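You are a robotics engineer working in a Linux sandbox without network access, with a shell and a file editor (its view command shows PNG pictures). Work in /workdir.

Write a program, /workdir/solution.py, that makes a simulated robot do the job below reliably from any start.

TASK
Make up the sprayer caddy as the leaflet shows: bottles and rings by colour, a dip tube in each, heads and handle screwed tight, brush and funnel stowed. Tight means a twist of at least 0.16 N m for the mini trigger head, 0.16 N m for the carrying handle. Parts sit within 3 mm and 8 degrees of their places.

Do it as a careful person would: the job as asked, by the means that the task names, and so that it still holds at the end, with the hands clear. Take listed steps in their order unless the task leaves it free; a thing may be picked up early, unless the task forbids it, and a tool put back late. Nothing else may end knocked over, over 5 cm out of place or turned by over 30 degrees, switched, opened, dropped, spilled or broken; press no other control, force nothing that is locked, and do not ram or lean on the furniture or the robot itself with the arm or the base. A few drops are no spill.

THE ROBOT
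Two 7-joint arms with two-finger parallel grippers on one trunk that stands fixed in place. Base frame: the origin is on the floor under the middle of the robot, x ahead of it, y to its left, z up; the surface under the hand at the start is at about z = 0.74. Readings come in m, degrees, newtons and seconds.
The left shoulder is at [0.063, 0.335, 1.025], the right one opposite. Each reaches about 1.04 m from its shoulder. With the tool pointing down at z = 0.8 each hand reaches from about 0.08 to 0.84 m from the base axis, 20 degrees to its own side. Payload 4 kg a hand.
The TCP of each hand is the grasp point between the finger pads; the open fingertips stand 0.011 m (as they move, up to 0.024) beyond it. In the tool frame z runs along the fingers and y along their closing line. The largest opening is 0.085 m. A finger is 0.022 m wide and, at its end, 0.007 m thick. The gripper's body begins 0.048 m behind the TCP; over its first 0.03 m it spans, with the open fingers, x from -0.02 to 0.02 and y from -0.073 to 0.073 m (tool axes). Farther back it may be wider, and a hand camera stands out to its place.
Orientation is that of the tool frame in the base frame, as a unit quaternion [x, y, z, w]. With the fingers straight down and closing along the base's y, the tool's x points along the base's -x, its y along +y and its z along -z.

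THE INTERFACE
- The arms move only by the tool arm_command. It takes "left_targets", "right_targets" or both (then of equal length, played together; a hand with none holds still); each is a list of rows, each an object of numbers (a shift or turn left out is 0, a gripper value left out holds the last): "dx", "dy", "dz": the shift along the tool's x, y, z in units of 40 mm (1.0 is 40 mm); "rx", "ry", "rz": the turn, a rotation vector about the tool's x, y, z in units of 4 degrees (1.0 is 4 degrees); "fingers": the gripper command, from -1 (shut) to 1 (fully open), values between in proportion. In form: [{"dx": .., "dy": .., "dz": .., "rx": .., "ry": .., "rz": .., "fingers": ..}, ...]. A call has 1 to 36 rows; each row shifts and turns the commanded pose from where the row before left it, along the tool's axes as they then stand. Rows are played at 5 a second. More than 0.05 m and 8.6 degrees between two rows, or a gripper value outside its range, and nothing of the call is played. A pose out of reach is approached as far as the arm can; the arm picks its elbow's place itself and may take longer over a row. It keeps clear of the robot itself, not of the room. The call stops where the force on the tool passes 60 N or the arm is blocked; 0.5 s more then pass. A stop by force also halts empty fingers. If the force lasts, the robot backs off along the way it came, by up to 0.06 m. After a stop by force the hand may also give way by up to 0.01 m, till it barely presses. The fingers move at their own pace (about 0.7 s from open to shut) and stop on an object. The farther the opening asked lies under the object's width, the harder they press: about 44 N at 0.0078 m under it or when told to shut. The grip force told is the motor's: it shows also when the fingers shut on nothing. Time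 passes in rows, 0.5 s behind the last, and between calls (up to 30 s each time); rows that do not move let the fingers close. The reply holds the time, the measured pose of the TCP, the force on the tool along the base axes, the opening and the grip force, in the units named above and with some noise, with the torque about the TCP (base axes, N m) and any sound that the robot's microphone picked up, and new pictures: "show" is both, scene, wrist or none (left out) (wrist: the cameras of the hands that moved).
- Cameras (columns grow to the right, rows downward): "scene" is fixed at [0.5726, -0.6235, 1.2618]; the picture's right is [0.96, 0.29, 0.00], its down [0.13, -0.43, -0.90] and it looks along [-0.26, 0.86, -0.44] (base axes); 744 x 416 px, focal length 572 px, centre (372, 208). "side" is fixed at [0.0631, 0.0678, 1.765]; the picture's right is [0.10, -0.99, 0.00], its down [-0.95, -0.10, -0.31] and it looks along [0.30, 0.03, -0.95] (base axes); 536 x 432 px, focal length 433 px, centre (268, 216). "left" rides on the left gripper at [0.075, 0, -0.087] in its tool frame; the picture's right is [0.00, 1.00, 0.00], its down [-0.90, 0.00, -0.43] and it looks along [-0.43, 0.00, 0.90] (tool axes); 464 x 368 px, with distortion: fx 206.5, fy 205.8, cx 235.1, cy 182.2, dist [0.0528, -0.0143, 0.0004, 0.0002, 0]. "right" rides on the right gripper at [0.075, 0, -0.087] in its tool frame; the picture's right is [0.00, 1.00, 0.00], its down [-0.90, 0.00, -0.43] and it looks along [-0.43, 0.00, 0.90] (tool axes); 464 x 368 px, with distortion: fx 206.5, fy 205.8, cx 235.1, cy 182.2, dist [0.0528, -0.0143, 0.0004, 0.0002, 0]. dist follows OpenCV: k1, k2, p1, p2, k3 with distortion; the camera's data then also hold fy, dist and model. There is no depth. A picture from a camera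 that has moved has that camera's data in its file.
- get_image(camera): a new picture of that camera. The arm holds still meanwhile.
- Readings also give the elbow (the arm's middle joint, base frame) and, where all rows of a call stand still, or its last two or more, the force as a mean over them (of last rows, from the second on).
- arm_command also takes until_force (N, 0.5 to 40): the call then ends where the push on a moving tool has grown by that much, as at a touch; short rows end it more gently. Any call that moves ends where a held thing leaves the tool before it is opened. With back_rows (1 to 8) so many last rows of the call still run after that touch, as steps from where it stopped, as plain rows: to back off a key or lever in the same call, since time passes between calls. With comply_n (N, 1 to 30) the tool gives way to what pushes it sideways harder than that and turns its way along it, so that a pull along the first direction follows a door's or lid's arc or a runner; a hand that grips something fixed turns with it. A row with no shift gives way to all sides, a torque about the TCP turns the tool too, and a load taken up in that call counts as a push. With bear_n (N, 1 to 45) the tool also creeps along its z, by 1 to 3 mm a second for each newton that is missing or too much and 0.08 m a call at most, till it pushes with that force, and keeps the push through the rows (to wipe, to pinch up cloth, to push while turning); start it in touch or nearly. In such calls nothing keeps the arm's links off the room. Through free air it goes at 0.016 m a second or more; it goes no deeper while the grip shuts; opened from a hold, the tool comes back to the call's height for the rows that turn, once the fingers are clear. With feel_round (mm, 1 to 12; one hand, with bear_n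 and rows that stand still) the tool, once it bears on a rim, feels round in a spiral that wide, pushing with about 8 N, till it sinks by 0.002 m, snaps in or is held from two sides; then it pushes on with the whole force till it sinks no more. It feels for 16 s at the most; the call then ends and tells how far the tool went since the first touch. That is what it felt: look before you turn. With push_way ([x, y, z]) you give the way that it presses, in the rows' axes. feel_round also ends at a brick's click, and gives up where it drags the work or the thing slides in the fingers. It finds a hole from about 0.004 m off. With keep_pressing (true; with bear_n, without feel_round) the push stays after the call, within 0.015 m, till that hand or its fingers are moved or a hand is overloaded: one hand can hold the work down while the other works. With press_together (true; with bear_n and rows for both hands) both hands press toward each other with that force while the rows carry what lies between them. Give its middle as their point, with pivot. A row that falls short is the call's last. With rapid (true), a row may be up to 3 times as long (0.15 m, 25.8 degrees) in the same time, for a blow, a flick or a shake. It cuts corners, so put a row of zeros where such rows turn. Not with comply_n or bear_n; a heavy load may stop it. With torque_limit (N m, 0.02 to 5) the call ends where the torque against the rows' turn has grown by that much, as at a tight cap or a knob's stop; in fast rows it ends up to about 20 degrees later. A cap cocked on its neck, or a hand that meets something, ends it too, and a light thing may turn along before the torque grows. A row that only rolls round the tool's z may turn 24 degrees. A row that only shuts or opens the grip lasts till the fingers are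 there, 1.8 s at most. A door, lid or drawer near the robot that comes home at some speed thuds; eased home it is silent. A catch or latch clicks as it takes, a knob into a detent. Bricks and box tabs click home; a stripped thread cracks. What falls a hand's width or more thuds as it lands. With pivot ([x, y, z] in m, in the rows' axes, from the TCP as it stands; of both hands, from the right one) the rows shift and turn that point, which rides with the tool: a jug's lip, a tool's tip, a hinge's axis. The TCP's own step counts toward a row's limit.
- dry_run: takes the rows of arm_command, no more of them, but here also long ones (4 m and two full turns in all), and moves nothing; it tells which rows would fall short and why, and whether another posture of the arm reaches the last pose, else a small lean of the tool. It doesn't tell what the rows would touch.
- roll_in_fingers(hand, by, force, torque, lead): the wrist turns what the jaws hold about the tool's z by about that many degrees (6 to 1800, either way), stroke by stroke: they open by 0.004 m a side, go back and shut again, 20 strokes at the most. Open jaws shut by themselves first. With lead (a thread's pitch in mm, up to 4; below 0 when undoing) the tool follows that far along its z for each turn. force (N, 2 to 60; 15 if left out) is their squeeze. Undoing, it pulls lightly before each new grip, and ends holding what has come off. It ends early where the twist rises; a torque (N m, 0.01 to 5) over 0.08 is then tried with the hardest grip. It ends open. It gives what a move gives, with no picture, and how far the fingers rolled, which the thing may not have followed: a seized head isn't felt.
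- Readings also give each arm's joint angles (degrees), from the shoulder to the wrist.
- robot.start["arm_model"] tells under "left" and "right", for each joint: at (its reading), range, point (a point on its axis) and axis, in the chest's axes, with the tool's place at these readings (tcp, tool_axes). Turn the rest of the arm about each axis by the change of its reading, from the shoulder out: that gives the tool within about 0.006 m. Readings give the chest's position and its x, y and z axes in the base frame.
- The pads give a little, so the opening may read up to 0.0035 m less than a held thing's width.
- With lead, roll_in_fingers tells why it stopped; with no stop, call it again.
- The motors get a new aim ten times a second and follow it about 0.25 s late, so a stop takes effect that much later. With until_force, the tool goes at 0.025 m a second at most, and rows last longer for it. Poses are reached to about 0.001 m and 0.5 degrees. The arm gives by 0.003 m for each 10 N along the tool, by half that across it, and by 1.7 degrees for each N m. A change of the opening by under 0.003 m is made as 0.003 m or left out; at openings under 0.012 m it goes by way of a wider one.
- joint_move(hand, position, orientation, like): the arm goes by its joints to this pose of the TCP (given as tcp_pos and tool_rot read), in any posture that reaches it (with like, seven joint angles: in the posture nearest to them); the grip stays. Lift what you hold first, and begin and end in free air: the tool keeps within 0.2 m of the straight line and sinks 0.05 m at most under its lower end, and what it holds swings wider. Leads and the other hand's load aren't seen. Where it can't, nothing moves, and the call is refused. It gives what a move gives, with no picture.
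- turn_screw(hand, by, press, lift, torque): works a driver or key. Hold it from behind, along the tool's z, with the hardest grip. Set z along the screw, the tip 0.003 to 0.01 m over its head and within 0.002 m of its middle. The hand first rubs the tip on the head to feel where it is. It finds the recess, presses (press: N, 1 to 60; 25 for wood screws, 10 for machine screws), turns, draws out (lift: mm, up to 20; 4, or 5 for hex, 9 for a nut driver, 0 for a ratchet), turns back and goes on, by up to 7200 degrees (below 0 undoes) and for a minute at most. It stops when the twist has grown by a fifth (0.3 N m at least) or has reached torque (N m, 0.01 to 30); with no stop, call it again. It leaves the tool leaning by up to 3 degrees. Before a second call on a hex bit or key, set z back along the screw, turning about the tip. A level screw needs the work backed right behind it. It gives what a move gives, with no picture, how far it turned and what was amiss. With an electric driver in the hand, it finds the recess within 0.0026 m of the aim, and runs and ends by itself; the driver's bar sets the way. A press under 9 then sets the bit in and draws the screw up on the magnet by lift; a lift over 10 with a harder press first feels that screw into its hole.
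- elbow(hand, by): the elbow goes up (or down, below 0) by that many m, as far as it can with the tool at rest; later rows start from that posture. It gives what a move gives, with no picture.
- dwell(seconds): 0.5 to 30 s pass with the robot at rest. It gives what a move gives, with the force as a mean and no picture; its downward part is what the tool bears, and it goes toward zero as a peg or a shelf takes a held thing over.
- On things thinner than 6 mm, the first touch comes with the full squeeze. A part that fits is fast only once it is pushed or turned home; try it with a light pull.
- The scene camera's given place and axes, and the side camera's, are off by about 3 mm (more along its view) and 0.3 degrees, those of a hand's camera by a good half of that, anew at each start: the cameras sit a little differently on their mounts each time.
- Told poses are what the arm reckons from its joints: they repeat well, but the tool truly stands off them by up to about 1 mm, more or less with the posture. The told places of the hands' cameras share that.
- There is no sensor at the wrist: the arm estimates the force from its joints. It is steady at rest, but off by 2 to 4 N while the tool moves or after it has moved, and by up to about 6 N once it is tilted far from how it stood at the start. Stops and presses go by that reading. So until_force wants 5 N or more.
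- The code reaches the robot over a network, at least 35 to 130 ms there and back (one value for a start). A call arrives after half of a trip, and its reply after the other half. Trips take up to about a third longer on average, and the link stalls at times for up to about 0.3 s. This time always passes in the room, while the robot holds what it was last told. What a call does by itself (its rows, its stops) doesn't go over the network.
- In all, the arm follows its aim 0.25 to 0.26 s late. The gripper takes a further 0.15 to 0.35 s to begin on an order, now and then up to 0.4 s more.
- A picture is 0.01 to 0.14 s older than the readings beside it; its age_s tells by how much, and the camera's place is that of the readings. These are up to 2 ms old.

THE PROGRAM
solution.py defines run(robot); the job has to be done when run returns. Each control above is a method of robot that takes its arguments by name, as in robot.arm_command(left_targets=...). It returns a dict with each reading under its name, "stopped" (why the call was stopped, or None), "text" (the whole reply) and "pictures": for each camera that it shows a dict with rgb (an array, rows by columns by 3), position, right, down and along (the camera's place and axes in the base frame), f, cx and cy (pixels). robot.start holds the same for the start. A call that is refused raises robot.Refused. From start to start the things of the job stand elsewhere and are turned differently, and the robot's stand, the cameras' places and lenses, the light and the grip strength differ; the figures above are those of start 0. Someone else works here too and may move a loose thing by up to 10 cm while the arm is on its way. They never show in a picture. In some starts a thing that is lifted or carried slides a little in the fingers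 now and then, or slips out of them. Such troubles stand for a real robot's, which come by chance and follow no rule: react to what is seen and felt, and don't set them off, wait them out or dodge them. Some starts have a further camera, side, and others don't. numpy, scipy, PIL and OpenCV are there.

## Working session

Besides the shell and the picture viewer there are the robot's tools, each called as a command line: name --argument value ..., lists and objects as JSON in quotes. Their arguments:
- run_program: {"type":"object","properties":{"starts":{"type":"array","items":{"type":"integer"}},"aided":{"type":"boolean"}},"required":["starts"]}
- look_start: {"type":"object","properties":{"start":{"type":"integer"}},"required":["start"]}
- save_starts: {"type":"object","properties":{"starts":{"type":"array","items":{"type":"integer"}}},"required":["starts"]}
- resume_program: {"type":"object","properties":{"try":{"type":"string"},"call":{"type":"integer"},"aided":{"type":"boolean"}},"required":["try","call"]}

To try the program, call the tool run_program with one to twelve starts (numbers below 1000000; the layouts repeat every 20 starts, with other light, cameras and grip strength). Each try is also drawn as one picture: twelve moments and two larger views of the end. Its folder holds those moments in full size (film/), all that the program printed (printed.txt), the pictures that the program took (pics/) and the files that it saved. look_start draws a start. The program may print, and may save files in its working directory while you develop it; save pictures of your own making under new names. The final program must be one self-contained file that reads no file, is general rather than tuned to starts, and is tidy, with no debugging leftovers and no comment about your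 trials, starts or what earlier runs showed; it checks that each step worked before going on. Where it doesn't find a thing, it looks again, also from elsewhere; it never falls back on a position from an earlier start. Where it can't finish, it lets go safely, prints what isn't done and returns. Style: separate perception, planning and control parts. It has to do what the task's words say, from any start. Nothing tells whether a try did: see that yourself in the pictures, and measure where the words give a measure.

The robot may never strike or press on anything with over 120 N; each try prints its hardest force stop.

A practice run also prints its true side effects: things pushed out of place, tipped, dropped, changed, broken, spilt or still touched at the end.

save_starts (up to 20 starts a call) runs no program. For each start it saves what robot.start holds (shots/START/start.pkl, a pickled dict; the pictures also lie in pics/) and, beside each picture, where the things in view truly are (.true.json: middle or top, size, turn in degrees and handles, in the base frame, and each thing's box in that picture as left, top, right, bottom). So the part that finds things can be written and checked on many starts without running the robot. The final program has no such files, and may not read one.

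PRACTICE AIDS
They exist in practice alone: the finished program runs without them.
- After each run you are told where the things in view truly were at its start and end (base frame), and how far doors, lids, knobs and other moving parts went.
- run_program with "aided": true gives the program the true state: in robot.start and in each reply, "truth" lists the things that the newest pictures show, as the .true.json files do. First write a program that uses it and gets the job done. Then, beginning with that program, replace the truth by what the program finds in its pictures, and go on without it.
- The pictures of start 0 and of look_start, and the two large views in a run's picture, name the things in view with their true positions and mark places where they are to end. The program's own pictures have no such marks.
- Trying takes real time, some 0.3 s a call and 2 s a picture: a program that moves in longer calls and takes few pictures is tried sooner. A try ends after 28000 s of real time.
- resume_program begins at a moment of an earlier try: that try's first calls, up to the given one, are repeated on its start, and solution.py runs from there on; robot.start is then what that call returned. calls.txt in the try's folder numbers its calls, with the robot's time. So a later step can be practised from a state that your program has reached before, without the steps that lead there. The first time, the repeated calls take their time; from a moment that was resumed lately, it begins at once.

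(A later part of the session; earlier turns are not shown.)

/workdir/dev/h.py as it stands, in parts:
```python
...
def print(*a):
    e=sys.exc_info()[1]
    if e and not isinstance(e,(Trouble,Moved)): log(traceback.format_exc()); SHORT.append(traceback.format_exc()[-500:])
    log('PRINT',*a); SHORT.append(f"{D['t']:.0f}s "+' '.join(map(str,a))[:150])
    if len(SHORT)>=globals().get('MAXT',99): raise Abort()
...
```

```bash
cd /workdir; cat dev/mk.py; cat src/a_geometry.py src/d_arm.py src/e2_grasps.py
```

```text
import sys,glob
parts=[open(f).read().strip('\n') for f in sorted(glob.glob('/workdir/src/*.py'))]+[open('/workdir/dev/'+f).read() for f in sys.argv[1:]]
open('/workdir/solution.py','w').write('\n\n\n'.join(parts)+'\n')
"""Makes up the sprayer caddy: bottles, rings, dip tubes, trigger heads, handle, brush and funnel.

The file has these parts: geometry, part models, perception, planning, control and the job itself.
Lengths are in metres and angles in degrees, unless a name or a comment says otherwise.
"""
import itertools
from dataclasses import dataclass, replace
from functools import cached_property, lru_cache

import cv2
import numpy as np
from scipy.spatial import ConvexHull
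from scipy.spatial.transform import Rotation

# ======================================================================================
# Geometry
# ======================================================================================

MM = 0.001
X, Y, Z = np.eye(3)
DOWN = np.diag([-1.0, 1.0, -1.0])      # fingers straight down, closing along the base's y


def unit(v):
    v = np.asarray(v, float)
    return v / np.maximum(np.linalg.norm(v, axis=-1, keepdims=True), 1e-12)


def turn(axis, degrees):
    return Rotation.from_rotvec(unit(axis) * np.radians(degrees)).as_matrix()


def pose(position=(0, 0, 0), rotation=np.eye(3)):
    T = np.eye(4)
    T[:3, :3], T[:3, 3] = rotation, position
    return T


def invert(T):
    return pose(-T[:3, :3].T @ T[:3, 3], T[:3, :3].T)


def carry(T, points):
    return np.asarray(points) @ T[:3, :3].T + T[:3, 3]


def shifted(T, shift):
    return pose(T[:3, 3] + shift, T[:3, :3])


def turned(T, axis, degrees, centre):
    R = turn(axis, degrees)
    return pose(centre + R @ (T[:3, 3] - centre), R @ T[:3, :3])


def rotation_vector(R):
    return Rotation.from_matrix(R).as_rotvec()


def angle_between(a, b):
    return np.degrees(np.arccos(np.clip(np.sum(unit(a) * unit(b), axis=-1), -1, 1)))


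def turn_between(A, B):
    return np.degrees(np.linalg.norm(rotation_vector(A[:3, :3].T @ B[:3, :3])))


def gap(A, B):
    return np.linalg.norm(A[:3, 3] - B[:3, 3])


def heading(v):
    return np.degrees(np.arctan2(v[1], v[0]))


def wrap(degrees, period=360):
    return (degrees + period / 2) % period - period / 2


def swing(a, b):
    """The shortest rotation that takes direction a to direction b."""
    axis = np.cross(a, b)
    if np.linalg.norm(axis) < 1e-9:
        axis = np.cross(a, X if abs(unit(a)[0]) < 0.9 else Y)
    return turn(axis, angle_between(a, b))


def spins(turns, count=24):
    """The turns about the z axis that a symmetry allows."""
    count = turns or count
    return np.array([pose(rotation=turn(Z, 360 * k / count)) for k in range(count)])


def orthonormal(R):
    u, _, vt = np.linalg.svd(R)
    return u @ vt


def blend(A, B, share):
    spin = Rotation.from_rotvec(share * rotation_vector(A[:3, :3].T @ B[:3, :3])).as_matrix()
    return pose(A[:3, 3] + share * (B[:3, 3] - A[:3, 3]), A[:3, :3] @ spin)


# ======================================================================================
# Planning: the arms
# ======================================================================================

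class Arm:
    """Kinematics of one arm. Joint angles are in degrees; all methods take batches."""

    # Working range of the joints: elbow up and wrist unflipped, so that postures connect smoothly.
    LOW = np.array([-150.0, -40.0, -100.0, 14.0, -155.0, 14.0, -166.0])
    HIGH = np.array([150.0, 95.0, 100.0, 141.0, 155.0, 112.0, 166.0])
    GIRTH = 0.065       # radius of the links

    def __init__(self, model, start):
        chest = pose(start["chest position"], np.array(start["chest axes"]).T)
        self.zero = np.array(model["at"])
        self.points = carry(chest, model["point"])
        self.axes = unit(np.array(model["axis"]) @ chest[:3, :3].T)
        self.tool = chest @ pose(model["tcp"], orthonormal(np.array(model["tool_axes"]).T))
        self.skews = np.array([np.cross(np.eye(3), axis) for axis in self.axes])
        self.shoulder = self.points[1]
        self.trunk = self.shoulder + np.outer([-0.2, -0.1, 0.0, 0.08], Z)     # balls that stay wherever the arm goes
        self.upper_arm = np.linalg.norm(self.points[3] - self.points[1])
        self.forearm = np.linalg.norm(self.points[5] - self.points[3])
        self.wrist_to_tcp = np.linalg.norm(self.tool[:3, 3] - self.points[5])

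    def forward(self, q):
        """Tool poses, joint points and joint axes."""
        angles = np.radians(np.atleast_2d(q) - self.zero)
        n = len(angles)
        R, t = np.tile(np.eye(3), (n, 1, 1)), np.zeros((n, 3))
        points, axes = np.empty((n, 7, 3)), np.empty((n, 7, 3))
        sin, cos = np.sin(angles)[..., None, None], np.cos(angles)[..., None, None]
        for j, skew in enumerate(self.skews):
            points[:, j], axes[:, j] = R @ self.points[j] + t, R @ self.axes[j]
            R = R @ (np.eye(3) + sin[:, j] * skew + (1 - cos[:, j]) * (skew @ skew))
            t = points[:, j] - R @ self.points[j]
        T = np.tile(np.eye(4), (n, 1, 1))
        T[:, :3, :3], T[:, :3, 3] = R @ self.tool[:3, :3], R @ self.tool[:3, 3] + t
        return T, points, axes

    def _linearise(self, q, goals):
        T, points, axes = self.forward(q)
        spin = Rotation.from_matrix(goals[:, :3, :3] @ T[:, :3, :3].transpose(0, 2, 1)).as_rotvec()
        error = np.hstack([goals[:, :3, 3] - T[:, :3, 3], 0.3 * spin])
        J = np.concatenate([np.cross(axes, T[:, None, :3, 3] - points), 0.3 * axes], axis=2)
        inverse = J @ np.linalg.inv(J.transpose(0, 2, 1) @ J + 1e-4 * np.eye(6))
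        return error, J, inverse

    def _first_guess(self, goals):
        wrist = goals[:, :3, 3] - self.wrist_to_tcp * goals[:, :3, 2] - self.shoulder
        a, b = self.upper_arm, self.forearm
        span = np.clip(np.linalg.norm(wrist, axis=1), 0.2, 0.995 * (a + b))
        q = np.zeros((len(goals), 7))
        q[:, 0] = np.sign(self.axes[0, 2]) * np.degrees(np.arctan2(wrist[:, 1], wrist[:, 0]))
        q[:, 1] = angle_between(wrist, Z) - np.degrees(np.arccos((a * a + span ** 2 - b * b) / (2 * a * span)))
        q[:, 3] = 180 - np.degrees(np.arccos((a * a + b * b - span ** 2) / (2 * a * b)))
        q[:, 5] = 60
        for joint, column in ((4, 2), (5, 2), (6, 0)):
            T, _, axes = self.forward(q)
            axis, have, want = axes[:, joint], T[:, :3, column], goals[:, :3, column]
            along = np.sum(have * axis, 1) * np.sum(want * axis, 1)
            q[:, joint] += np.degrees(np.arctan2(np.sum(np.cross(have, want) * axis, 1),
                                                 np.sum(have * want, 1) - along))
        return q

    def solve(self, goals):
        """A relaxed posture for each goal and its margin to the working range (negative: out of reach)."""
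        goals = np.asarray(goals).reshape(-1, 4, 4)
        q = self._first_guess(goals)
        for step in range(16):
            error, J, inverse = self._linearise(q, goals)
            relax = np.zeros_like(q)
            if step < 13:
                relax[:, 2] = -0.15 * q[:, 2]
                relax += 1.2 * (np.maximum(self.LOW + 20 - q, 0) - np.maximum(q - self.HIGH + 20, 0))
                relax[:, 6] = 0
                relax = np.radians(np.clip(relax, -20, 20))
            wanted = error - np.einsum("nji,nj->ni", J, relax)
            q = q + np.clip(np.degrees(relax + np.einsum("nji,ni->nj", inverse, wanted)), -25, 25)
        q = wrap(q)
        missed = np.linalg.norm(self._linearise(q, goals)[0], axis=1) > 1 * MM
        return q, np.where(missed, -99.0, self.margin(q))

    def follow(self, q, path):
        """The postures that least joint motion gives along a path of tool poses; None if it falls short."""
        postures, q = [], np.array([q], float)
        for goal in path:
            for _ in range(3):
                error, _, inverse = self._linearise(q, goal[None])
                q = q + np.degrees(inverse[0] @ error[0])
            if np.linalg.norm(error) > 4 * MM:
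                return None
            postures.append(q[0])
        return np.array(postures)

    def margin(self, q):
        return np.minimum(q - self.LOW, self.HIGH - q).min(axis=-1)

    def balls(self, q):
        """Centres of the balls that stand for the upper arm and the forearm."""
        joints = self.forward(q)[1][:, [1, 3, 5]]
        shares = np.linspace(0.2, 1, 5)[:, None]
        return (joints[:, :-1, None] * (1 - shares) + joints[:, 1:, None] * shares).reshape(len(joints), -1, 3)
# ======================================================================================
# Planning: grasps
# ======================================================================================

@dataclass(eq=False)
class Grasp:
    tool: np.ndarray    # the tool's pose in the part's frame
    width: float
    cost: float
    final: bool         # whether the part can be fitted with it


def pinches(width, edge, tilts, sides=(0,), end=1, overlap=6.0, offset=0.0, cost=0.0, final=False):
    """Grasps across a part's z axis, given in millimetres.

    The fingers come from the top (end 1) or the bottom (end -1), lean by the tilt, and reach as far as the edge.
    Coming from the side, they pass the axis by the overlap. The offset moves them along their closing line.
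    """
    grasps = []
    for tilt, side, flip in itertools.product(tilts, sides, (1, -1)):
        radial, closing = turn(Z, side).T[:2]
        sin, cos = np.sin(np.radians(tilt)), np.cos(np.radians(tilt))
        approach, across = sin * radial - end * cos * Z, cos * radial + end * sin * Z
        corner = np.interp(tilt, [0, 15, 45, 70, 90], [-11, -5, 0, overlap / 2, overlap]) * radial + edge * Z
        tcp = (corner + 11 * across + offset * closing) * MM - fingertip(width * MM) * approach
        axes = np.array([np.cross(flip * closing, approach), flip * closing, approach]).T
        grasps.append(Grasp(pose(tcp, axes), width * MM, cost + (tilt / 100 if final else 0), final))
    return grasps


def clamps(width, middle, closing, overlap=4.0, cost=0.0):
    """Grasps from both sides (y) of a part, closing along its x or z through a point, given in millimetres."""
    grasps = []
    for side, lean, flip in itertools.product((1, -1), (0, 20, -20, 40, -40), (1, -1)):
        approach = turn(closing, lean) @ (side * Y)
        tcp = (np.array(middle) + overlap * approach) * MM - fingertip(width * MM) * approach
        axes = np.array([np.cross(flip * closing, approach), flip * closing, approach]).T
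        grasps.append(Grasp(pose(tcp, axes), width * MM, cost + abs(lean) / 200, False))
    return grasps


def shows_end(shape, grasp):
    """How much the hand's own camera sees of the end of the part that goes in first."""
    end = shape.corners[shape.corners[:, 2] < shape.low[2] + 4 * MM]
    in_tool = carry(invert(grasp.tool), end)
    in_camera = carry(invert(CAMERA), in_tool)
    seen = np.abs(in_camera[:, 1]) < 0.8 * in_camera[:, 2]
    seen &= ~hand_shape(round(grasp.width, 3), False).hides(CAMERA[:3, 3], in_tool)
    return (seen & ~shape.hides(carry(grasp.tool, CAMERA[:3, 3]), end)).mean()


@lru_cache(maxsize=None)
def grasps_of(kind):
    around = range(0, 360, 30)
    if kind == "bottle":
        grasps = (pinches(42, 48, (0, 15, 30, 45), final=True)
                  + pinches(19.4, 84, (0, 15, 30), sides=(0, 30, 60), cost=0.6, final=True)
                  + pinches(42, 8, (70, 90), overlap=10, cost=0.2) + pinches(42, 30, (70, 90), overlap=10, end=-1, cost=0.2))
    elif kind == "ring":
        grasps = pinches(32, 1.8, (0, 10, 20, 30, 45), final=True)
    elif kind == "tube":
        grasps = (pinches(12, 87.5, (0, 12, 24, 36), final=True) + pinches(12, 87.5, (60, 90), overlap=4, cost=0.3)
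                  + pinches(13, 82, (60, 90), end=-1, overlap=4, cost=0.3) + pinches(4.2, 25, (90,), overlap=2, cost=0.5))
    elif kind == "brush":
        grasps = (pinches(14.7, 80, (0, 15, 30, 45, 60), final=True) + pinches(14.7, 88, (30, 45, 60), cost=0.3, final=True)
                  + pinches(11.8, 10, (70, 90), overlap=4, cost=0.2) + pinches(11.8, 45, (45, 70), end=-1, overlap=4, cost=0.2))
    elif kind == "funnel":
        grasps = (pinches(44, 55, (0, 20, 40, 60), final=True) + pinches(4.6, 56, (0,), offset=19.7, cost=0.3, final=True)
                  + pinches(44, 55, (90,), overlap=8, cost=0.2) + pinches(8.6, 26, (45, 70, 90), end=-1, overlap=4, cost=0.3)
                  + pinches(44, 68, (45, 70), end=-1, cost=0.4))
    elif kind == "handle":
        grasps = pinches(16.2, 131, (0,), final=True) + pinches(16.2, 131, (25, 45), sides=(0, 180), cost=0.3)
        for edge in (40, 65, 90):
            grasps += pinches(14, edge, (50, 70, 90), around, cost=abs(edge - 65) / 200)
            grasps += pinches(14, edge + 22, (50, 70), around, end=-1, cost=abs(edge - 65) / 200)
    else:
        grasps = (pinches(18.4, 29, (0,), final=True)
                  + pinches(18.4, 29, (25, 45, 70, 90), sides=(0, 180), overlap=10, cost=0.4)
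                  + pinches(27, 8, (45, 70, 90), range(0, 360, 15), end=-1, overlap=7, cost=0.25)
                  + pinches(27, 14, (0, 25, 45, 70, 90), range(0, 360, 15), end=-1, overlap=7)
                  + pinches(27, 11, (70, 90), range(0, 360, 15), end=-1, overlap=3, cost=0.35)
                  + pinches(27, 1, (45, 70), around, overlap=7, cost=0.3)
                  + clamps(45.8, (2, 0, 22.9), Z, cost=0.3) + clamps(49.5, (9.8, 0, 38), X, cost=0.5))
    shape = shape_of(kind, "red")
    part = [Thing(kind, shape, np.eye(4))]
    grasps = [grasp for grasp in grasps if grasp.width < 5 * MM and kind == "funnel"
              or separation(whole_hand(grasp.width + 0.008), grasp.tool, part) > 1 * MM]
    shown = {grasp: shows_end(shape, grasp) for grasp in grasps if grasp.final}
    for grasp, share in shown.items():
        grasp.cost += 0.7 * ramp(share / max(shown.values()), 0.65, 0.1)
    return grasps
```

```bash
cd /workdir; cat src/e3_plan.py
```

```text
# ======================================================================================
# Planning: bringing a part from where it is to where it belongs
# ======================================================================================

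BACK_OFF = 0.045        # how far from a grasp the open hand stands before it goes in
HOVER = 0.006           # how far over its slot's mouth a part is lined up
TIGHTENING = dict(left=1, right=-1)     # the way the last joint goes while it tightens a thread
MEETING_POINTS = np.array([[0.46, 0.03, 1.01], [0.52, 0.0, 1.03], [0.44, -0.04, 1.04]])


@dataclass(eq=False)
class Stop:
    """A hand at a resting part, to take it or to leave it there."""
    hand: str
    grasp: Grasp
    place: np.ndarray           # the part's pose
    cost: float
    opening: float = None       # of the hand while it comes or goes empty
    rise: float = None          # the part moves straight up or down by this much
    way: np.ndarray = None      # and above that, by this vector from or to the open
    in_slot: bool = False

    @property
    def tool(self):
        return self.place @ self.grasp.tool

    @property
    def backed_off(self):
        return advanced(self.tool, -BACK_OFF)

    @property
    def lifted(self):
        return shifted(self.tool, self.rise * Z)

    @property
    def clear(self):
        return shifted(self.lifted, self.way)


@dataclass(eq=False)
class Meeting:
    """One hand passing a part to the other."""
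    taker: str
    grasp: Grasp                # the taker's
    place: np.ndarray           # the part's pose
    cost: float


@dataclass
class Plan:
    """How a whole way to the slot begins: the grip, and where the part goes from there."""
    cost: float = np.inf
    start: Stop = None
    step: object = None         # a Stop or a Meeting


def cheapest(options, default=None):
    return min(options, key=lambda option: option.cost, default=default)


def are_near(tools, T):
    """For each tool pose, whether it is much the same as the given one."""
    alike = np.einsum("nij,ij->n", tools[:, :3, :3], T[:3, :3]) > 1 + 2 * np.cos(np.radians(25))
    return alike & (np.linalg.norm(tools[:, :3, 3] - T[:3, 3], axis=1) < 0.025)


@lru_cache(maxsize=4096)
def side_by_side(kind, held, grasp):
    """The ways in which a second hand can take its grasp while the first has the part, with their costs."""
    found = []
    giver, taker = (whole_hand(g.width + 0.014) for g in (held, grasp))
    for spin in spins(KINDS[kind].turns, 12):
        tool = spin @ grasp.tool
        room = FAR if angle_between(tool[:3, 2], held.tool[:3, 2]) > 60 else 0
        for giver_back, taker_back in ((0, 0), (0, 0.02), (0.02, 0), (0, BACK_OFF), (BACK_OFF, 0)):
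            other = Thing("gripper", giver, advanced(held.tool, -giver_back))
            room = separation(taker, advanced(tool, -taker_back), [other], room)
        if room > 4 * MM:
            found.append((0.5 * ramp(room, 0.012, 0.004), Grasp(tool, grasp.width, grasp.cost, grasp.final)))
    return sorted(found, key=lambda entry: entry[0])


class Planner:
    """Chooses hands and grasps for one part: straight to its slot, by a handover, or by setting it down on the way."""

    HANDOVER_COST, SET_DOWN_COST = 1.2, 1.8

    def __init__(self, arms, things, bench, joints, part, least_room=1.5 * MM, misses=()):
        self.arms, self.bench, self.joints, self.part, self.least_room = arms, bench, joints, part, least_room
        self.misses = misses        # tool poses at which a step has failed; for a handover, the taker's as the giver sees it
        self.things = [thing for thing in things if thing is not part and not thing.hand]
        self.nodes = list(itertools.product(HANDS, grasps_of(part.kind)))
        self.spaces = {hand: Space(arms[hand], self.things, bench, arms[OTHER[hand]].trunk) for hand in HANDS}
        self.meetings = {}

    def bad_luck(self, tools):
        """For each tool pose, a cost that grows with the failures at poses like it."""
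        return 0.3 * sum((are_near(tools, miss) for miss in self.misses), np.zeros(len(tools))) ** 2

    def complete(self, stop, rise, ways):
        """Checks the stop for room and works out how the hand comes and goes; False if there is too little."""
        space, grasp, tool = self.spaces[stop.hand], stop.grasp, stop.tool
        rooms = []
        for play in (0.007, 0.004):
            shape = whole_hand(grasp.width + 2 * play)
            room = space.room(shape, tool)
            if room > self.least_room:
                room = min([room] + [space.room(shape, advanced(tool, -BACK_OFF * k / 3)) for k in (1, 2, 3)])
            rooms.append((min(room, 3 * MM) + play / 4, room, grasp.width + 2 * play))
            if room > 3 * MM:
                break
        _, room, stop.opening = max(rooms)
        if room < self.least_room:
            return False
        stop.rise = rise
        room = min([room] + [space.room(whole_hand(grasp.width), T) for T in line(tool, stop.lifted, 0.015)])
        load = self.part.at(invert(grasp.tool))
        for stop.way in ways if room > self.least_room else ():
            way_room = min(min(space.room(whole_hand(grasp.width), T), separation(load.shape, T @ load.pose, self.things))
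                           for T in line(stop.lifted, stop.clear, 0.01))
            if way_room > self.least_room and space.arm.solve(stop.clear)[1][0] > 1:
                stop.cost += 0.6 * ramp(min(room, way_room), 5 * MM, 0) + 0.15 * (stop.opening < grasp.width + 0.01)
                return True
        return False

    def stops(self, nodes, places, rise, ways=(0.02 * Z,), preference=None):
        """For each (hand, grasp) that can work at one of the places, its best stop."""
        found = {}
        for hand in HANDS:
            arm, space = self.arms[hand], self.spaces[hand]
            options = [Stop(hand, grasp, place, grasp.cost) for owner, grasp in nodes if owner == hand for place in places]
            options = [stop for stop in options if stop.tool[2, 2] < 0.1
                       and space.bounds(whole_hand(stop.grasp.width + 0.008), stop.tool) > self.least_room]
            if not options:
                continue
            tools = np.array([[stop.tool, stop.backed_off, shifted(stop.tool, (rise + 0.02) * Z)] for stop in options])
            q, margins = arm.solve(tools)
            elbow_room = space.elbow_room(q).reshape(-1, 3).min(axis=1)
            q, margins = q.reshape(-1, 3, 7), margins.reshape(-1, 3).min(axis=1)
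            good = (margins > 1) & (elbow_room > 0.012) & (np.ptp(q, axis=1).max(axis=1) < 60)
            costs = 0.4 * ramp(margins, 14, 0) + 0.2 * (1 + tools[:, 0, 2, 2]) + 0.3 * ramp(elbow_room, 0.035, 0.012)
            costs += 0.4 * ramp(np.abs(tools[:, 0, 1, 3] - arm.shoulder[1]), 0.45, 0.7)
            costs += preference(options, q[:, 0]) if preference else np.abs(q[:, 0, 6] - self.joints[hand][6]) / 1200
            costs += self.bad_luck(tools[:, 0])
            for k in np.flatnonzero(good)[np.argsort(costs[good])]:
                stop, node = options[k], (hand, options[k].grasp)
                stop.cost += costs[k]
                rivals = found.get(node, [])
                if len(rivals) < 3 and all(stop.cost < rival.cost - 0.1 for rival in rivals) and self.complete(stop, rise, ways):
                    found[node] = rivals + [stop]
        return {node: cheapest(stops) for node, stops in found.items()}

    def picks(self, nodes, place):
        """The stops at which the part can be taken from a place and lifted free of what it rests in."""
        heights = np.arange(0.012, 0.13, 0.004)
        free = (h for h in heights if separation(self.part.shape, shifted(place, h * Z), self.things) > 4 * MM)
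        return self.stops(nodes, place @ spins(KINDS[self.part.kind].turns), next(free, heights[-1]) + 4 * MM)

    def fittings(self, slot, seat, nodes):
        """The stops at which the part can go into its slot."""
        ways = [0.02 * Z]
        if slot.fit.slide:
            ways = [0.07 * Z, 0.07 * seat[:3, 1] * np.sign(slot.spot[1]) + 0.01 * Z]
        elif slot.kind == "handle":
            sides = sorted((sign * axis for axis in seat[:3, :2].T for sign in (1, -1)), key=lambda side: side @ [1, 0.5, 0])
            ways = [0.1 * Z] + [0.12 * side + 0.01 * Z for side in sides[:2]]

        def room_to_tighten(options, q):
            """The last joint should have far to go, and a nozzle or the handle's bar should end up clear of the holes."""
            costs = np.abs(q[:, 6] + 130 * TIGHTENING[options[0].hand]) / 1000
            ends = np.array([heading(seat[:3, :2].T @ stop.place[:3, 0]) for stop in options]) - slot.fit.winding
            if slot.kind == "handle":
                return costs + 0.8 * ramp(np.abs(wrap(ends - 5, 180)), 10, 70)
            hole = np.array(BRUSH_HOLE if slot.spot[1] > 0 else FUNNEL_HOLE) * MM
            return costs + 0.4 * ramp(np.abs(wrap(ends - 25 - heading(hole - slot.spot))), 100, 50)

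        ends = self.stops([node for node in nodes if node[1].final],
                          shifted(seat, slot.fit.slide * Z) @ spins(4 if slot.kind == "bottle" else 0),
                          slot.fit.depth - slot.fit.slide + HOVER, ways, room_to_tighten if slot.fit.thread else None)
        for stop in ends.values():
            stop.in_slot = True
        return ends

    def meeting(self, giver, held, grasp):
        """Where in the air the other hand can take the part over with the grasp; None if nowhere."""
        taker, best = OTHER[giver], None
        for tightness, turned_grasp in side_by_side(self.part.kind, held, grasp)[:4]:
            grasps = {giver: held, taker: turned_grasp}
            across = unit(grasps["right"].tool[:3, 2] - grasps["left"].tool[:3, 2])
            middle = (held.tool[:3, 3] + turned_grasp.tool[:3, 3]) / 2
            turns = [turn(Z, yaw) @ turn(X, lean) @ turn(Y, roll) @ swing(across, Y)
                     for yaw in (0, -25, 25) for lean in (0, -20, 20) for roll in range(0, 360, 20)]
            places = np.array([pose(point - R @ middle, R) for R in turns for point in MEETING_POINTS
                               if max(R[2] @ g.tool[:3, 2] for g in grasps.values()) < 0.1]).reshape(-1, 4, 4)
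            if not len(places):
                continue
            costs, postures = tightness + self.bad_luck(np.array([invert(held.tool) @ turned_grasp.tool] * len(places))), {}
            for hand, g in grasps.items():
                postures[hand], margins = self.arms[hand].solve(places @ g.tool)
                costs += 0.3 * ramp(margins, 30, 8) + 0.15 * (1 + (places @ g.tool)[:, 2, 2]) + 99 * (margins < 8)
                costs += np.abs(postures[hand][:, 6] - self.joints[hand][6]) / 2000
            for k in np.argsort(costs)[:12]:
                if costs[k] < (best.cost if best else 9) and self.can_meet(places[k], grasps, {h: postures[h][k] for h in HANDS}):
                    best = Meeting(taker, turned_grasp, places[k], costs[k])
                    break
        return best

    def can_meet(self, place, grasps, postures):
        for hand, other in OTHER.items():
            arm, tool = self.arms[hand], place @ grasps[hand].tool
            space = Space(arm, self.things, self.bench, self.arms[other].balls(postures[other])[0])
            tools = [tool, advanced(tool, -BACK_OFF - 0.02)]
            q, margins = arm.solve(tools)
            if (margins.min() < 4 or space.elbow_room(q).min() < FAR
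                    or min(space.room(whole_hand(grasps[hand].width + 0.014), T) for T in tools) < FAR):
                return False
        return separation(self.part.shape, place, self.things) >= FAR

    def connect(self, starts, ends):
        """The cheapest way from a start to an end, both given by (hand, grasp), with one handover at most."""
        best = cheapest((Plan(starts[node].cost + ends[node].cost, starts[node], ends[node])
                         for node in starts if node in ends), Plan())
        pairs = [(start.cost + end.cost + self.HANDOVER_COST, start, end)
                 for start, end in itertools.product(starts.values(), ends.values()) if start.hand != end.hand]
        for cost, start, end in sorted(pairs, key=lambda pair: pair[0])[:80]:
            if cost < best.cost - 0.3:
                key = start.hand, start.grasp, end.grasp
                if key not in self.meetings:
                    self.meetings[key] = self.meeting(*key)
                if self.meetings[key] and cost + self.meetings[key].cost < best.cost:
                    best = Plan(cost + self.meetings[key].cost, start, self.meetings[key])
        return best

    def from_rest(self, place, ends):
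        """The picks at a place, and the best plan that begins with one of them."""
        starts = self.picks(list(ends), place)
        if cheapest((Plan(starts[node].cost + ends[node].cost) for node in starts), Plan()).cost > self.HANDOVER_COST + 0.3:
            starts |= self.picks([node for node in self.nodes if node not in ends], place)
        return starts, self.connect(starts, ends)

    def free_spots(self, count):
        """Points on the table with much room round them, the roomiest first."""
        edge, wall = self.bench.bears_from, self.bench.wall
        spots = box(np.arange(edge + 0.07, 0.66, 0.015), np.arange(-0.1, wall - 0.08, 0.015), [TABLE])
        room = np.minimum(0.1, np.minimum(wall - 0.04 - spots[:, 1], spots[:, 0] - edge - 0.02))
        for thing, height in itertools.product(self.things, (0.01, 0.1)):
            room = np.minimum(room, thing.shape.distance(carry(invert(thing.pose), spots + height * Z)))
        room -= 0.05 * np.linalg.norm(spots[:, :2] - [0.45, 0.15], axis=1)
        chosen = []
        for spot in spots[np.argsort(-room)]:
            if len(chosen) < count and all(np.linalg.norm(spot - other) > 0.07 for other in chosen):
                chosen.append(spot)
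        return chosen

    def set_downs(self, nodes, spots=3, sector=360):
        """Stops at which the part can be left on the table, grouped by spot, way of resting and sector of its heading."""
        kind, shape = KINDS[self.part.kind], self.part.shape
        for spot, up, first in itertools.product(self.free_spots(spots), kind.ups[:kind.steady], range(0, 360, sector)):
            places = []
            for yaw, spin in itertools.product(range(first, first + sector, 30), spins(1 if up[2] > 0.99 else kind.turns, 2)):
                R = turn(Z, yaw) @ swing(up, Z) @ spin[:3, :3]
                places.append(pose(spot - [*(R @ shape.centre)[:2], (shape.corners @ R[2]).min()], R))
            places = [place for place in places if separation(shape, place, self.things) > 0.015
                      and carry(place, shape.corners)[:, 0].min() > self.bench.bears_from + 0.02]
            yield self.stops(nodes, places, 0.015)

    def detour(self, starts, ends):
        """The cheapest plan that sets the part down and takes it up anew."""
        def by_way_of(stops, rival):
            first = cheapest((Plan(starts[node].cost + stop.cost + self.SET_DOWN_COST, starts[node], stop)
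                              for node, stop in stops.items()), Plan())
            if first.cost >= rival.cost - 0.6:
                return rival
            first.cost += self.from_rest(first.step.place, ends)[1].cost
            return cheapest([rival, first])

        best = Plan()
        nodes = sorted(starts, key=lambda node: starts[node].cost)[:12]
        for stops in self.set_downs(nodes):
            best = by_way_of(stops, best)
        for stops in self.set_downs(nodes, 6, 60):
            if best.start:
                break
            best = by_way_of(stops, best)
        return best

    def plan(self, slot, seat, held=None, detours=True):
        """The plan for a resting part, or for one that is held with a grasp."""
        if held:
            node = self.part.hand, held
            starts = {node: Stop(*node, None, 0.0)}
            best = self.connect(starts, self.fittings(slot, seat, [node]))
            if best.cost < held.cost + self.HANDOVER_COST:
                return best
            ends = self.fittings(slot, seat, self.nodes)
            best = cheapest([best, self.connect(starts, ends)])
        else:
            ends = self.fittings(slot, seat, self.nodes)
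            starts, best = self.from_rest(self.part.pose, ends)
        if detours and ends and best.cost > self.HANDOVER_COST + self.SET_DOWN_COST + 0.5:
            best = cheapest([best, self.detour(starts, ends)])
        return best
```

```bash
cd /workdir; cat src/b1_solids.py src/c1_vision.py
```

```text
# ======================================================================================
# Part models: every thing is a union of convex solids, each with a tone (its look)
# ======================================================================================

def box(xs, ys, zs):
    return np.array(list(itertools.product(xs, ys, zs)), float)


def lathe(*profile, sides=24):
    """Circles (radius, height) round the z axis."""
    angles = (np.arange(sides) + 0.5) * 2 * np.pi / sides
    return np.vstack([np.c_[1.004 * r * np.cos(angles), 1.004 * r * np.sin(angles), np.full(sides, z)]
                      for r, z in profile])


def slab(half_x, half_y, corner, *heights):
    """Rectangles with round corners."""
    angles = np.radians(np.linspace(0, 90, 4))
    quarter = np.c_[half_x - corner + corner * np.cos(angles), half_y - corner + corner * np.sin(angles)]
    return np.array([(sx * x, sy * y, z) for x, y in quarter for sx in (-1, 1) for sy in (-1, 1) for z in heights])


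def mirrored(*corners):
    """Corners (x, y, z) together with their images at -y."""
    return np.vstack([corners, np.array(corners) * [1, -1, 1]])


def rounded(points, radius):
    """The solid that a ball sweeps while its centre stays within the points."""
    ball = unit([v for v in itertools.product((-1, 0, 1), repeat=3) if any(v)])
    return (np.asarray(points, float)[:, None] + radius * ball).reshape(-1, 3)


def spread_directions(count):
    z = 1 - (2 * np.arange(count) + 1) / count
    angles = np.arange(count) * np.pi * (3 - np.sqrt(5))
    return np.c_[np.sqrt(1 - z * z) * np.cos(angles), np.sqrt(1 - z * z) * np.sin(angles), z]


class Solid:
    """The convex hull of points given in millimetres."""

    def __init__(self, points, tone=None):
        self.hull = ConvexHull(np.asarray(points, float) * MM)
        self.tone = tone
        self.corners = self.hull.points[self.hull.vertices]
        _, first = np.unique(np.round(self.hull.equations, 5) + 0.0, axis=0, return_index=True)
        self.planes = self.hull.equations[first]

    def edges(self):
        """Rows of: both ends and the normals of both faces."""
        hull = self.hull
        face, side = np.nonzero(hull.neighbors > np.arange(len(hull.neighbors))[:, None])
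        ends = [hull.points[hull.simplices[face, (side + k) % 3]] for k in (1, 2)]
        normals = [hull.equations[face, :3], hull.equations[hull.neighbors[face, side], :3]]
        return np.stack(ends + normals, axis=1)[angle_between(*normals) > 0.5]

    def scatter(self, spacing):
        """Evenly spread surface points, their normals and the area that each stands for."""
        triangles = self.hull.points[self.hull.simplices]
        areas = np.linalg.norm(np.cross(*(triangles[:, 1:] - triangles[:, :1]).transpose(1, 0, 2)), axis=1) / 2
        count = max(12, int(areas.sum() / spacing ** 2))
        random = np.random.default_rng(0)
        faces = random.choice(len(areas), 12 * count, p=areas / areas.sum())
        points = np.einsum("nk,nkj->nj", random.dirichlet(np.ones(3), len(faces)), triangles[faces])
        chosen, nearest = [], np.ones(len(points))
        for _ in range(count):
            chosen.append(np.argmax(nearest))
            nearest = np.minimum(nearest, np.linalg.norm(points - points[chosen[-1]], axis=1))
        return points[chosen], self.hull.equations[faces[chosen], :3], np.full(count, areas.sum() / count)


class Shape:
    """Solids in one frame. Marks are skins and openings that are seen but do not count as matter."""

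    SIGHTS = spread_directions(160)

    def __init__(self, solids, marks=(), spacing=5.0):
        self.solids, self.faces, self.spacing = list(solids), list(solids) + list(marks), spacing * MM
        self.corners = np.vstack([solid.corners for solid in self.solids])
        self.low, self.high = self.corners.min(axis=0), self.corners.max(axis=0)
        self.centre = (self.low + self.high) / 2
        self.radius = np.linalg.norm(self.corners - self.centre, axis=1).max()
        self.planes = np.vstack([solid.planes for solid in self.solids])
        self.firsts = np.cumsum([0] + [len(solid.planes) for solid in self.solids[:-1]])

    def distance(self, points):
        """A lower bound of the distance to the shape; negative inside."""
        heights = points @ self.planes[:, :3].T + self.planes[:, 3]
        return np.maximum.reduceat(heights, self.firsts, axis=1).min(axis=1)

    def hides(self, eyes, points, slack=0.35 * MM):
        """Whether the shape, made thinner by the slack, lies between the eyes and the points."""
        at_point = points @ self.planes[:, :3].T + self.planes[:, 3] + slack
        at_eye = np.atleast_2d(eyes) @ self.planes[:, :3].T + self.planes[:, 3] + slack
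        with np.errstate(divide="ignore", invalid="ignore"):
            crossing = at_eye / (at_eye - at_point)
        enter = np.where(at_eye > 0, np.where(at_point > 0, 2.0, crossing), 0.0)
        leave = np.where((at_eye <= 0) & (at_point > 0), crossing, 1.0)
        return (np.maximum.reduceat(enter, self.firsts, axis=1)
                < np.minimum.reduceat(leave, self.firsts, axis=1)).any(axis=1)

    @cached_property
    def edges(self):
        """All edges, the face that each belongs to and whether it is a sharp one."""
        lists = [face.edges() for face in self.faces]
        edges = np.vstack(lists)
        owners = np.repeat(np.arange(len(lists)), [len(rows) for rows in lists])
        return edges, owners, angle_between(edges[:, 2], edges[:, 3]) > 55

    @cached_property
    def skin(self):
        """For each tone: points, and the area that each shows to each direction of sight.

        Points with a negative area lie just outside the outline, where the tone should have ended.
        """
        surfaces = {}
        for face in self.faces:
            points, normals, areas = face.scatter(self.spacing)
            keep = np.full(len(points), face.tone is not None)
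            for other in self.faces:
                if other is not face:
                    keep &= (points @ other.planes[:, :3].T + other.planes[:, 3]).max(axis=1) > 1e-6
            if keep.any():
                surfaces.setdefault(face.tone, []).append(np.c_[points, normals, areas][keep])
        skin = {}
        for tone, rows in surfaces.items():
            rows = np.vstack(rows)
            count = min(len(rows), int(20 + 100 / len(surfaces)))
            rows = rows[np.searchsorted(np.cumsum(rows[:, 6]), (np.arange(count) + 0.5) * rows[:, 6].sum() / count)]
            points, normals = rows[:, :3], rows[:, 3:6]
            shown = np.array([np.maximum(normals @ sight, 0) * ~self.hides(points + sight, points) for sight in self.SIGHTS])
            halo = points[::2] + normals[::2] * (1.5 * MM + 0.08 * self.radius)
            beside = np.array([~self.hides(halo + sight, halo - sight, -1 * MM) for sight in self.SIGHTS])
            beside = beside * (shown.sum(axis=1) / (beside.sum(axis=1) + 3))[:, None]
            used = beside.any(axis=0) & (tone not in ("pale", "milky"))
            skin[tone] = np.vstack([points, halo[used]]), np.hstack([shown, -beside[:, used]]) / shown.sum(axis=1).max()
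        return skin

    @cached_property
    def probes(self):
        """Points along the edges, dense enough to stand for the shape when it is checked against others."""
        edges = np.vstack([solid.edges() for solid in self.solids])
        points = np.vstack([np.linspace(start, end, 2 + int(np.linalg.norm(end - start) / (4 * MM)))
                            for start, end in edges[:, :2]])
        points = np.vstack([self.corners, points[self.distance(points) > -0.2 * MM]])
        return points[np.unique(np.round(points / (2.5 * MM)), axis=0, return_index=True)[1]]

    def nearest(self, points, limit):
        """The distance to the nearest of the points, or the limit if that is less."""
        reach = max(limit, 0)
        points = points[np.all((points > self.low - reach) & (points < self.high + reach), axis=1)]
        return min(limit, self.distance(points).min()) if len(points) else limit


@dataclass(eq=False)
class Thing:
    """A shape at a pose: in the base frame or, while a hand holds it, in that hand's tool frame."""
    kind: str
    shape: Shape
    pose: np.ndarray
    colour: str = None
    hand: str = None

    @property
    def centre(self):
        return carry(self.pose, self.shape.centre)

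    @property
    def lowest(self):
        return carry(self.pose, self.shape.corners)[:, 2].min()

    @property
    def name(self):
        return f"{self.colour} {self.kind}" if self.colour else self.kind

    def at(self, new_pose, hand=None):
        return Thing(self.kind, self.shape, new_pose, self.colour, hand)


# ======================================================================================
# Perception: pictures
# ======================================================================================

TABLE = 0.74


def ramp(values, start, end):
    return np.clip((values - start) / (end - start), 0, 1)


def sample(image, pixels):
    """Bilinear values of an image at (..., 2) pixel positions."""
    flat = pixels.reshape(-1, 2).astype(np.float32)
    padded = np.vstack([flat, np.zeros((-len(flat) % 256, 2), np.float32)]).reshape(-1, 256, 2)
    values = cv2.remap(image, padded, None, cv2.INTER_LINEAR, borderMode=cv2.BORDER_REPLICATE)
    return values.reshape(-1, *image.shape[2:])[:len(flat)].reshape(pixels.shape[:-1] + image.shape[2:])


class View:
    """A picture with its camera's pose and the state of both hands when it was taken."""

    # Tones with a hue: middle and half width of the hue in degrees, and the saturation from which they count.
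    HUES = dict(red=(2, 10, 0.35), orange=(21, 9, 0.70), wood=(29, 10, 0.33), yellow=(49, 9, 0.40),
                green=(126, 28, 0.20), teal=(178, 20, 0.30), blue=(221, 18, 0.30))

    def __init__(self, picture, mount_error, hand, tools, openings, table_colour=None):
        self.rgb = picture["rgb"]
        self.size = np.array(self.rgb.shape[1::-1])
        axes = orthonormal(np.array([picture["right"], picture["down"], picture["along"]]).T)
        self.pose = pose(picture["position"], axes) @ mount_error
        self.focal = np.array([picture["f"], picture.get("fy", picture["f"])])
        self.middle = np.array([picture["cx"], picture["cy"]]) - 0.5
        self.distortion = np.array(picture.get("dist", np.zeros(5)), float)
        self.hand, self.tools, self.openings = hand, dict(tools), dict(openings)
        self.table_colour = self._measure_table(table_colour)
        self._tones = {}

    @property
    def eye(self):
        return self.pose[:3, 3]

    def project(self, points):
        """Pixel positions and depths of points given in the base frame."""
        local = (points - self.eye) @ self.pose[:3, :3]
        depth = local[..., 2]
        xy = local[..., :2] / np.maximum(depth, 0.01)[..., None]
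        r2 = np.minimum(np.sum(xy * xy, axis=-1, keepdims=True), 2.5)
        k1, k2, p1, p2 = self.distortion[:4]
        xy = xy * (1 + r2 * (k1 + k2 * r2) + 2 * (xy @ [[p2], [p1]])) + r2 * [p2, p1]
        return xy * self.focal + self.middle, depth

    def covers(self, pixels, depth, border=2):
        return (depth > 0.02) & np.all((pixels > border) & (pixels < self.size - 1 - border), axis=-1)

    def placed(self, thing):
        """The thing's pose in the base frame at the time of the picture."""
        return self.tools[thing.hand] @ thing.pose if thing.hand else thing.pose

    def shift(self, thing, moved):
        """How far the picture of a thing moves with it, in pixels."""
        A, B = self.placed(thing), self.placed(moved)
        if not KINDS[thing.kind].turns:
            B = pose(B[:3, 3], swing(A[:3, 2], B[:3, 2]) @ A[:3, :3])
        before, after = (self.project(carry(T, thing.shape.probes))[0] for T in (A, B))
        return np.sqrt(np.mean(np.sum((after - before) ** 2, axis=1)))

    @cached_property
    def grippers(self):
        return [Thing("gripper", hand_shape(round(self.openings[hand], 3), hand != self.hand), np.eye(4), hand=hand)
                for hand in self.tools]

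    def hidden(self, points, things, slack=0.35 * MM):
        """Which points lie behind one of the things."""
        hidden = np.zeros(len(points), bool)
        for thing in things:
            back = invert(self.placed(thing))
            eye, local = carry(back, self.eye), carry(back, points)
            rays = local - eye
            share = np.clip(rays @ (thing.shape.centre - eye) / np.sum(rays * rays, axis=1), 0, 1)
            near = np.linalg.norm(eye + share[:, None] * rays - thing.shape.centre, axis=1) < thing.shape.radius
            near &= ~hidden
            if near.any():
                hidden[near] = thing.shape.hides(eye, local[near], slack)
        return hidden

    def silhouette(self, things, tones=None, grow=2):
        """The pixels that the things cover; with tones, only their solids of these tones."""
        mask = np.zeros(self.rgb.shape[:2], np.uint8)
        for thing in things:
            for solid in thing.shape.faces:
                if tones is None or solid.tone in tones:
                    pixels, depth = self.project(carry(self.placed(thing), solid.corners))
                    if depth.min() > 0.012:
                        cv2.fillConvexPoly(mask, cv2.convexHull(np.round(pixels).astype(np.int32)), 1)
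        return cv2.dilate(mask, np.ones((2 * grow + 1,) * 2, np.uint8)) > 0

    @cached_property
    def masked(self):
        return self.silhouette(self.grippers, grow=3)

    def _measure_table(self, before):
        """The colour of the bare table, which is the white balance of this picture."""
        points = box(np.arange(0.3, 0.72, 0.006), np.arange(-0.25, 0.47, 0.006), [TABLE])
        pixels, depth = self.project(points)
        pixels = pixels[self.covers(pixels, depth)].astype(int)
        pixels = pixels[~self.masked[pixels[:, 1], pixels[:, 0]]]
        colours = np.log(self.rgb[pixels[:, 1], pixels[:, 0]] + 4.0)
        colours = colours[np.ptp(colours, axis=1) < 0.5]
        if len(colours) < 300:
            return before if before is not None else np.median(self.rgb, axis=(0, 1))
        colour = np.median(colours, axis=0) if before is None else np.log(before + 4.0)
        for _ in range(3):
            offsets = colours - colour
            alike = offsets[(np.ptp(offsets, axis=1) < 0.09) & (np.abs(offsets.mean(axis=1)) < 0.45)]
            if len(alike) > 150:
                colour = colour + np.median(alike, axis=0)
        return np.exp(colour) - 4.0

    def _hue_saturation_value(self):
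        return cv2.split(cv2.cvtColor((self.rgb / self.table_colour).astype(np.float32), cv2.COLOR_RGB2HSV))

    def _table_level(self, saturation, value):
        """The brightness of the table round each pixel, shadows and all."""
        small = value[2::4, 2::4]
        plain = (saturation[2::4, 2::4] < 0.12) & (small > 0.7) & (small < 1.55) & ~self.masked[2::4, 2::4]
        level = np.full_like(small, 2.0)
        for _ in range(4):
            weight = (plain & (small < 1.18 * level)).astype(np.float32)
            total, count = (cv2.GaussianBlur(layer, (0, 0), 6) for layer in (small * weight, weight))
            level = (total + 0.02) / (count + 0.02)
        return cv2.resize(level, tuple(self.size))

    def tone(self, name):
        """How well each pixel fits a tone, from 0 to 255."""
        if name not in self._tones:
            hue, saturation, value = self._hue_saturation_value()
            if name in self.HUES:
                middle, width, least = self.HUES[name]
                fit = (ramp(np.abs(wrap(hue - middle)), width + 4, width - 3)
                       * ramp(saturation, least - 0.1, least + 0.08) * ramp(value, 0.12, 0.25))
                if name == "wood":
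                    fit *= ramp(saturation, 0.9, 0.78)
                fit = cv2.morphologyEx(fit.astype(np.float32), cv2.MORPH_CLOSE, np.ones((3, 3), np.uint8))
            elif name == "milky":
                fit = (0.55 * self.tone("pale") + 0.45 * self.tone("white")) / 255
            elif name == "pale":
                fit = ramp(value, 0.5, 0.8) * ramp(saturation, 0.35, 0.2)
            elif name == "print":
                paper = cv2.morphologyEx(cv2.blur(value, (3, 3)), cv2.MORPH_CLOSE, np.ones((61, 61), np.uint8))
                fit = ramp(cv2.blur(value, (5, 5)) / np.maximum(paper, 0.8), 0.85, 0.65)
            elif name == "white":
                fit = ramp(value / self._table_level(saturation, value), 1.03, 1.25) * ramp(saturation, 0.3, 0.18)
            else:
                fit = ramp(value, *((0.55, 0.38) if name == "black" else (0.7, 0.3))) * ramp(saturation * value, 0.2, 0.12)
            self._tones[name] = (255 * fit).astype(np.uint8)
        return self._tones[name]


# ======================================================================================
# Perception: fitting the edges of models to pictures
# ======================================================================================

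FINE = (2.0, 1.3, 0.9, 0.7)     # how far, in pixels, edges are looked for in the rounds of a fit
MEDIUM = (3.0, *FINE)
COARSE = (4.0, *MEDIUM)


def visible_edges(view, thing, others, step=2.5):
    """Points along the thing's visible edges: place, pixel, outward normal in the picture, depth and tone."""
    T = view.placed(thing)
    edges, owners, sharp = thing.shape.edges
    to_eye = unit(carry(invert(T), view.eye) - edges[:, 0])
    facing = np.einsum("nkj,nj->nk", edges[:, 2:], to_eye)
    outline = facing[:, 0] * facing[:, 1] < 0
    keep = outline | (sharp & (facing.min(axis=1) > 0.1))
    edges, owners, outline, facing = edges[keep], owners[keep], outline[keep], facing[keep]
    starts, ends = carry(T, edges[:, 0]), carry(T, edges[:, 1])
    lengths = np.linalg.norm(view.project(ends)[0] - view.project(starts)[0], axis=1).clip(0, 400)
    limits = np.r_[0, np.cumsum(lengths)]
    step = max(step, limits[-1] / 600)
    marks = np.arange(step / 2, limits[-1], step)
    index = np.searchsorted(limits, marks) - 1
    along = (ends - starts)[index]
    points = starts[index] + along * ((marks - limits[index]) / lengths[index])[:, None]
    pixels, depth = view.project(points)
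    normals = unit(view.project(points + 0.2 * MM * unit(along))[0] - pixels) @ [[0, 1], [-1, 0]]
    outward = np.sum(edges[:, 2:] * np.abs(facing[:, ::-1, None]), axis=1)[index] @ T[:3, :3].T
    normals *= np.sign(np.sum((view.project(points + 0.2 * MM * unit(outward))[0] - pixels) * normals, axis=1) + 1e-9)[:, None]
    keep = view.covers(pixels, depth, 4)
    keep[keep] = ~view.hidden(points[keep], [thing])
    keep[keep] = ~view.hidden(points[keep], [other for other in others if other is not thing])
    if thing.kind != "fingers":
        keep[keep] = ~view.hidden(points[keep], view.grippers, slack=-1 * MM)
    else:
        local = carry(invert(T), points)
        keep &= (local[:, 2] > thing.shape.low[2] + 0.1 * MM) | (local[:, 0] > thing.shape.high[0] - 0.1 * MM)
    if not thing.hand:
        keep &= points[:, 2] > TABLE - 3 * MM
    shaded = ("white", "milky") if thing.hand else ()
    tones = np.array([None if face.tone in shaded else face.tone for face in thing.shape.faces], object)[owners]
    is_mark = owners >= len(thing.shape.solids)
    tones[~outline & ~is_mark] = None
    return points[keep], pixels[keep], normals[keep], depth[keep], tones[index][keep]


def edge_candidates(view, pixels, normals, tones, reach):
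    """Offsets along the normals, in pixels, where the picture has an edge, and how much each one counts."""
    offsets = np.arange(-reach - 1.5, reach + 1.6, 0.5)
    line = pixels[:, None] + offsets[:, None] * normals[:, None]
    beside = (normals @ [[0, 1], [-1, 0]])[:, None]
    image = view.rgb.astype(np.float32)
    profile = sum(sample(image, line + k * beside) for k in (-1, 0, 1)) / 3
    contrast = np.linalg.norm(profile[:, 3:] - profile[:, :-3], axis=2)
    before, peak, after = contrast[:, :-2], contrast[:, 1:-1], contrast[:, 2:]
    places = (offsets[:-3] + 0.75)[1:-1] + 0.25 * np.clip((after - before) / np.maximum(2 * peak - before - after, 1e-6), -1, 1)
    relative = peak / (profile.mean(axis=2)[:, 2:-3] + 40)
    weights = np.where((peak > before) & (peak >= after), ramp(relative, 0.025, 0.16), 0)
    neighbours = cv2.dilate(peak.astype(np.float32), np.ones((1, 11), np.uint8))
    weights *= ramp(peak / np.maximum(neighbours, 1e-6), 0.15, 0.6)
    best = np.argsort(-weights, axis=1)[:, :5]
    places, weights = np.take_along_axis(places, best, 1), np.take_along_axis(weights, best, 1)
    drop = np.zeros_like(weights)
    for tone in set(tones) - {None}:
        rows = tones == tone
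        spots = pixels[rows, None] + places[rows, :, None] * normals[rows, None]
        inside, outside = (sample(view.tone(tone), spots + k * normals[rows, None]) / 255 for k in (-1.7, 1.7))
        drop[rows] = inside - outside
    return places, weights * np.interp(drop, [-0.5, 0, 0.5], [0.15, 0.45, 1.0])


@dataclass(eq=False)
class Unknown:
    """A thing whose pose is sought, with the spread (mm and degrees, along its frame's parent axes) it may have."""
    thing: Thing
    shift: tuple
    tilt: tuple
    pivot: np.ndarray = None
    support: float = 0.0      # share of its visible edges that the pictures bear out
    seen: int = 0             # number of visible edge points


def nudge(T, change, pivot):
    R = Rotation.from_rotvec(change[3:]).as_matrix()
    return pose(pivot + R @ (T[:3, 3] - pivot) + change[:3], R @ T[:3, :3])


def fit_edges(unknowns, views, others=(), blurs=MEDIUM):
    """Moves the unknowns' things so that their edges meet the pictures' edges, from coarse to fine."""
    things = [unknown.thing for unknown in unknowns]
    others = things + [other for other in others if other not in things]
    spreads = [np.r_[np.broadcast_to(u.shift, 3) * MM, np.radians(np.broadcast_to(u.tilt, 3))] for u in unknowns]
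    prior = np.concatenate(spreads) ** -2.0
    moved = np.zeros(len(prior))
    pivots = [u.thing.centre if u.pivot is None else np.array(u.pivot, float) for u in unknowns]
    for blur in blurs:
        blocks = []
        for (k, unknown), view in itertools.product(enumerate(unknowns), views):
            thing = unknown.thing
            points, pixels, normals, depth, tones = visible_edges(view, thing, others)
            if not len(points):
                continue
            rays = (pixels - view.middle) / view.focal
            pull = np.c_[normals, -np.sum(normals * rays, axis=1)] @ view.pose[:3, :3].T * (view.focal[0] / depth)[:, None]
            parent = view.tools[thing.hand] if thing.hand else np.eye(4)
            J = np.zeros((len(points), len(prior)))
            J[:, 6 * k:6 * k + 3] = pull @ parent[:3, :3]
            J[:, 6 * k + 3:6 * k + 6] = np.cross(points - carry(parent, pivots[k]), pull) @ parent[:3, :3]
            blocks.append((unknown, J, *edge_candidates(view, pixels, normals, tones, np.ceil(2.5 * blur))))
        if not blocks:
            break
        J, places, weights = (np.vstack([block[i] for block in blocks]) for i in (1, 2, 3))
        change = np.zeros(len(prior))
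        for _ in range(6):
            odds = weights * np.exp(-0.5 * ((places - (J @ change)[:, None]) / blur) ** 2)
            total = odds.sum(axis=1)
            target = np.sum(odds * places, axis=1) / np.maximum(total, 1e-9)
            weighted = J.T * total / (total + 0.12) / (0.5 + 0.6 * blur) ** 2
            change = np.linalg.solve(weighted @ J + np.diag(prior), weighted @ target - prior * moved)
        moved += change
        for k, thing in enumerate(things):
            thing.pose = nudge(thing.pose, change[6 * k:6 * k + 6], pivots[k])
            pivots[k] = pivots[k] + change[6 * k:6 * k + 3]
    for unknown in unknowns:
        met = [ramp(weights, 0.03, 0.3) * np.exp(-0.5 * ((places - (J @ change)[:, None]) / 0.8) ** 2)
               for owner, J, places, weights in blocks if owner is unknown]
        unknown.seen = sum(len(rows) for rows in met)
        unknown.support = sum(rows.max(axis=1).sum() for rows in met) / max(unknown.seen, 1)
```

```bash
cd /workdir; ls runs/032_start47 | head -20; ls runs/032_start47/film | head -20; head -c 600 runs/032_start47/calls.txt; python3 - <<'E'
import cv2
im=cv2.imread('/workdir/start0/pics/000_scene.png'); print(im.shape)
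im2=cv2.imread('/workdir/start0/pics/000_side.png'); print(im2.shape)
E
ls v | head -50
```

```text
calls.txt
cp
film
film.png
log.txt
ov
pics
printed.txt
solution.py
views.pkl
00_0s.png
01_105s.png
02_158s.png
03_267s.png
04_383s.png
05_584s.png
06_700s.png
07_865s.png
08_1056s.png
09_1323s.png
10_1473s.png
11_1612s.png
1 7.8 s joint_move
2 8.6 s arm_command
3 17.6 s joint_move
4 18.6 s arm_command
5 18.7 s get_image
6 20.1 s arm_command
7 21.1 s arm_command
8 21.1 s get_image
9 22.5 s arm_command
10 23.5 s arm_command
11 23.6 s get_image
12 25.0 s arm_command
13 25.9 s arm_command
14 26.0 s get_image
15 29.6 s arm_command
16 30.3 s arm_command
17 33.4 s arm_command
18 34.3 s arm_command
19 34.4 s get_image
20 35.8 s arm_command
21 36.8 s arm_command
22 36.9 s get_image
23 39.2 s arm_command
24 41.0 s arm_command
25 41.0 s get_image
26 43.5 s joint_move
27 44.5 s arm_command
28 44.5 s get_image
29 61.5 s arm_(416, 744, 3)
(432, 536, 3)
a.png
lay_0.png
lay_1.png
lay_2.png
lay_3.png
left.png
m.png
m0.png
m1.png
m2.png
right.png
scene.png
side.png
side_0.png
side_1.png
side_2.png
side_3.png
side_4.png
```

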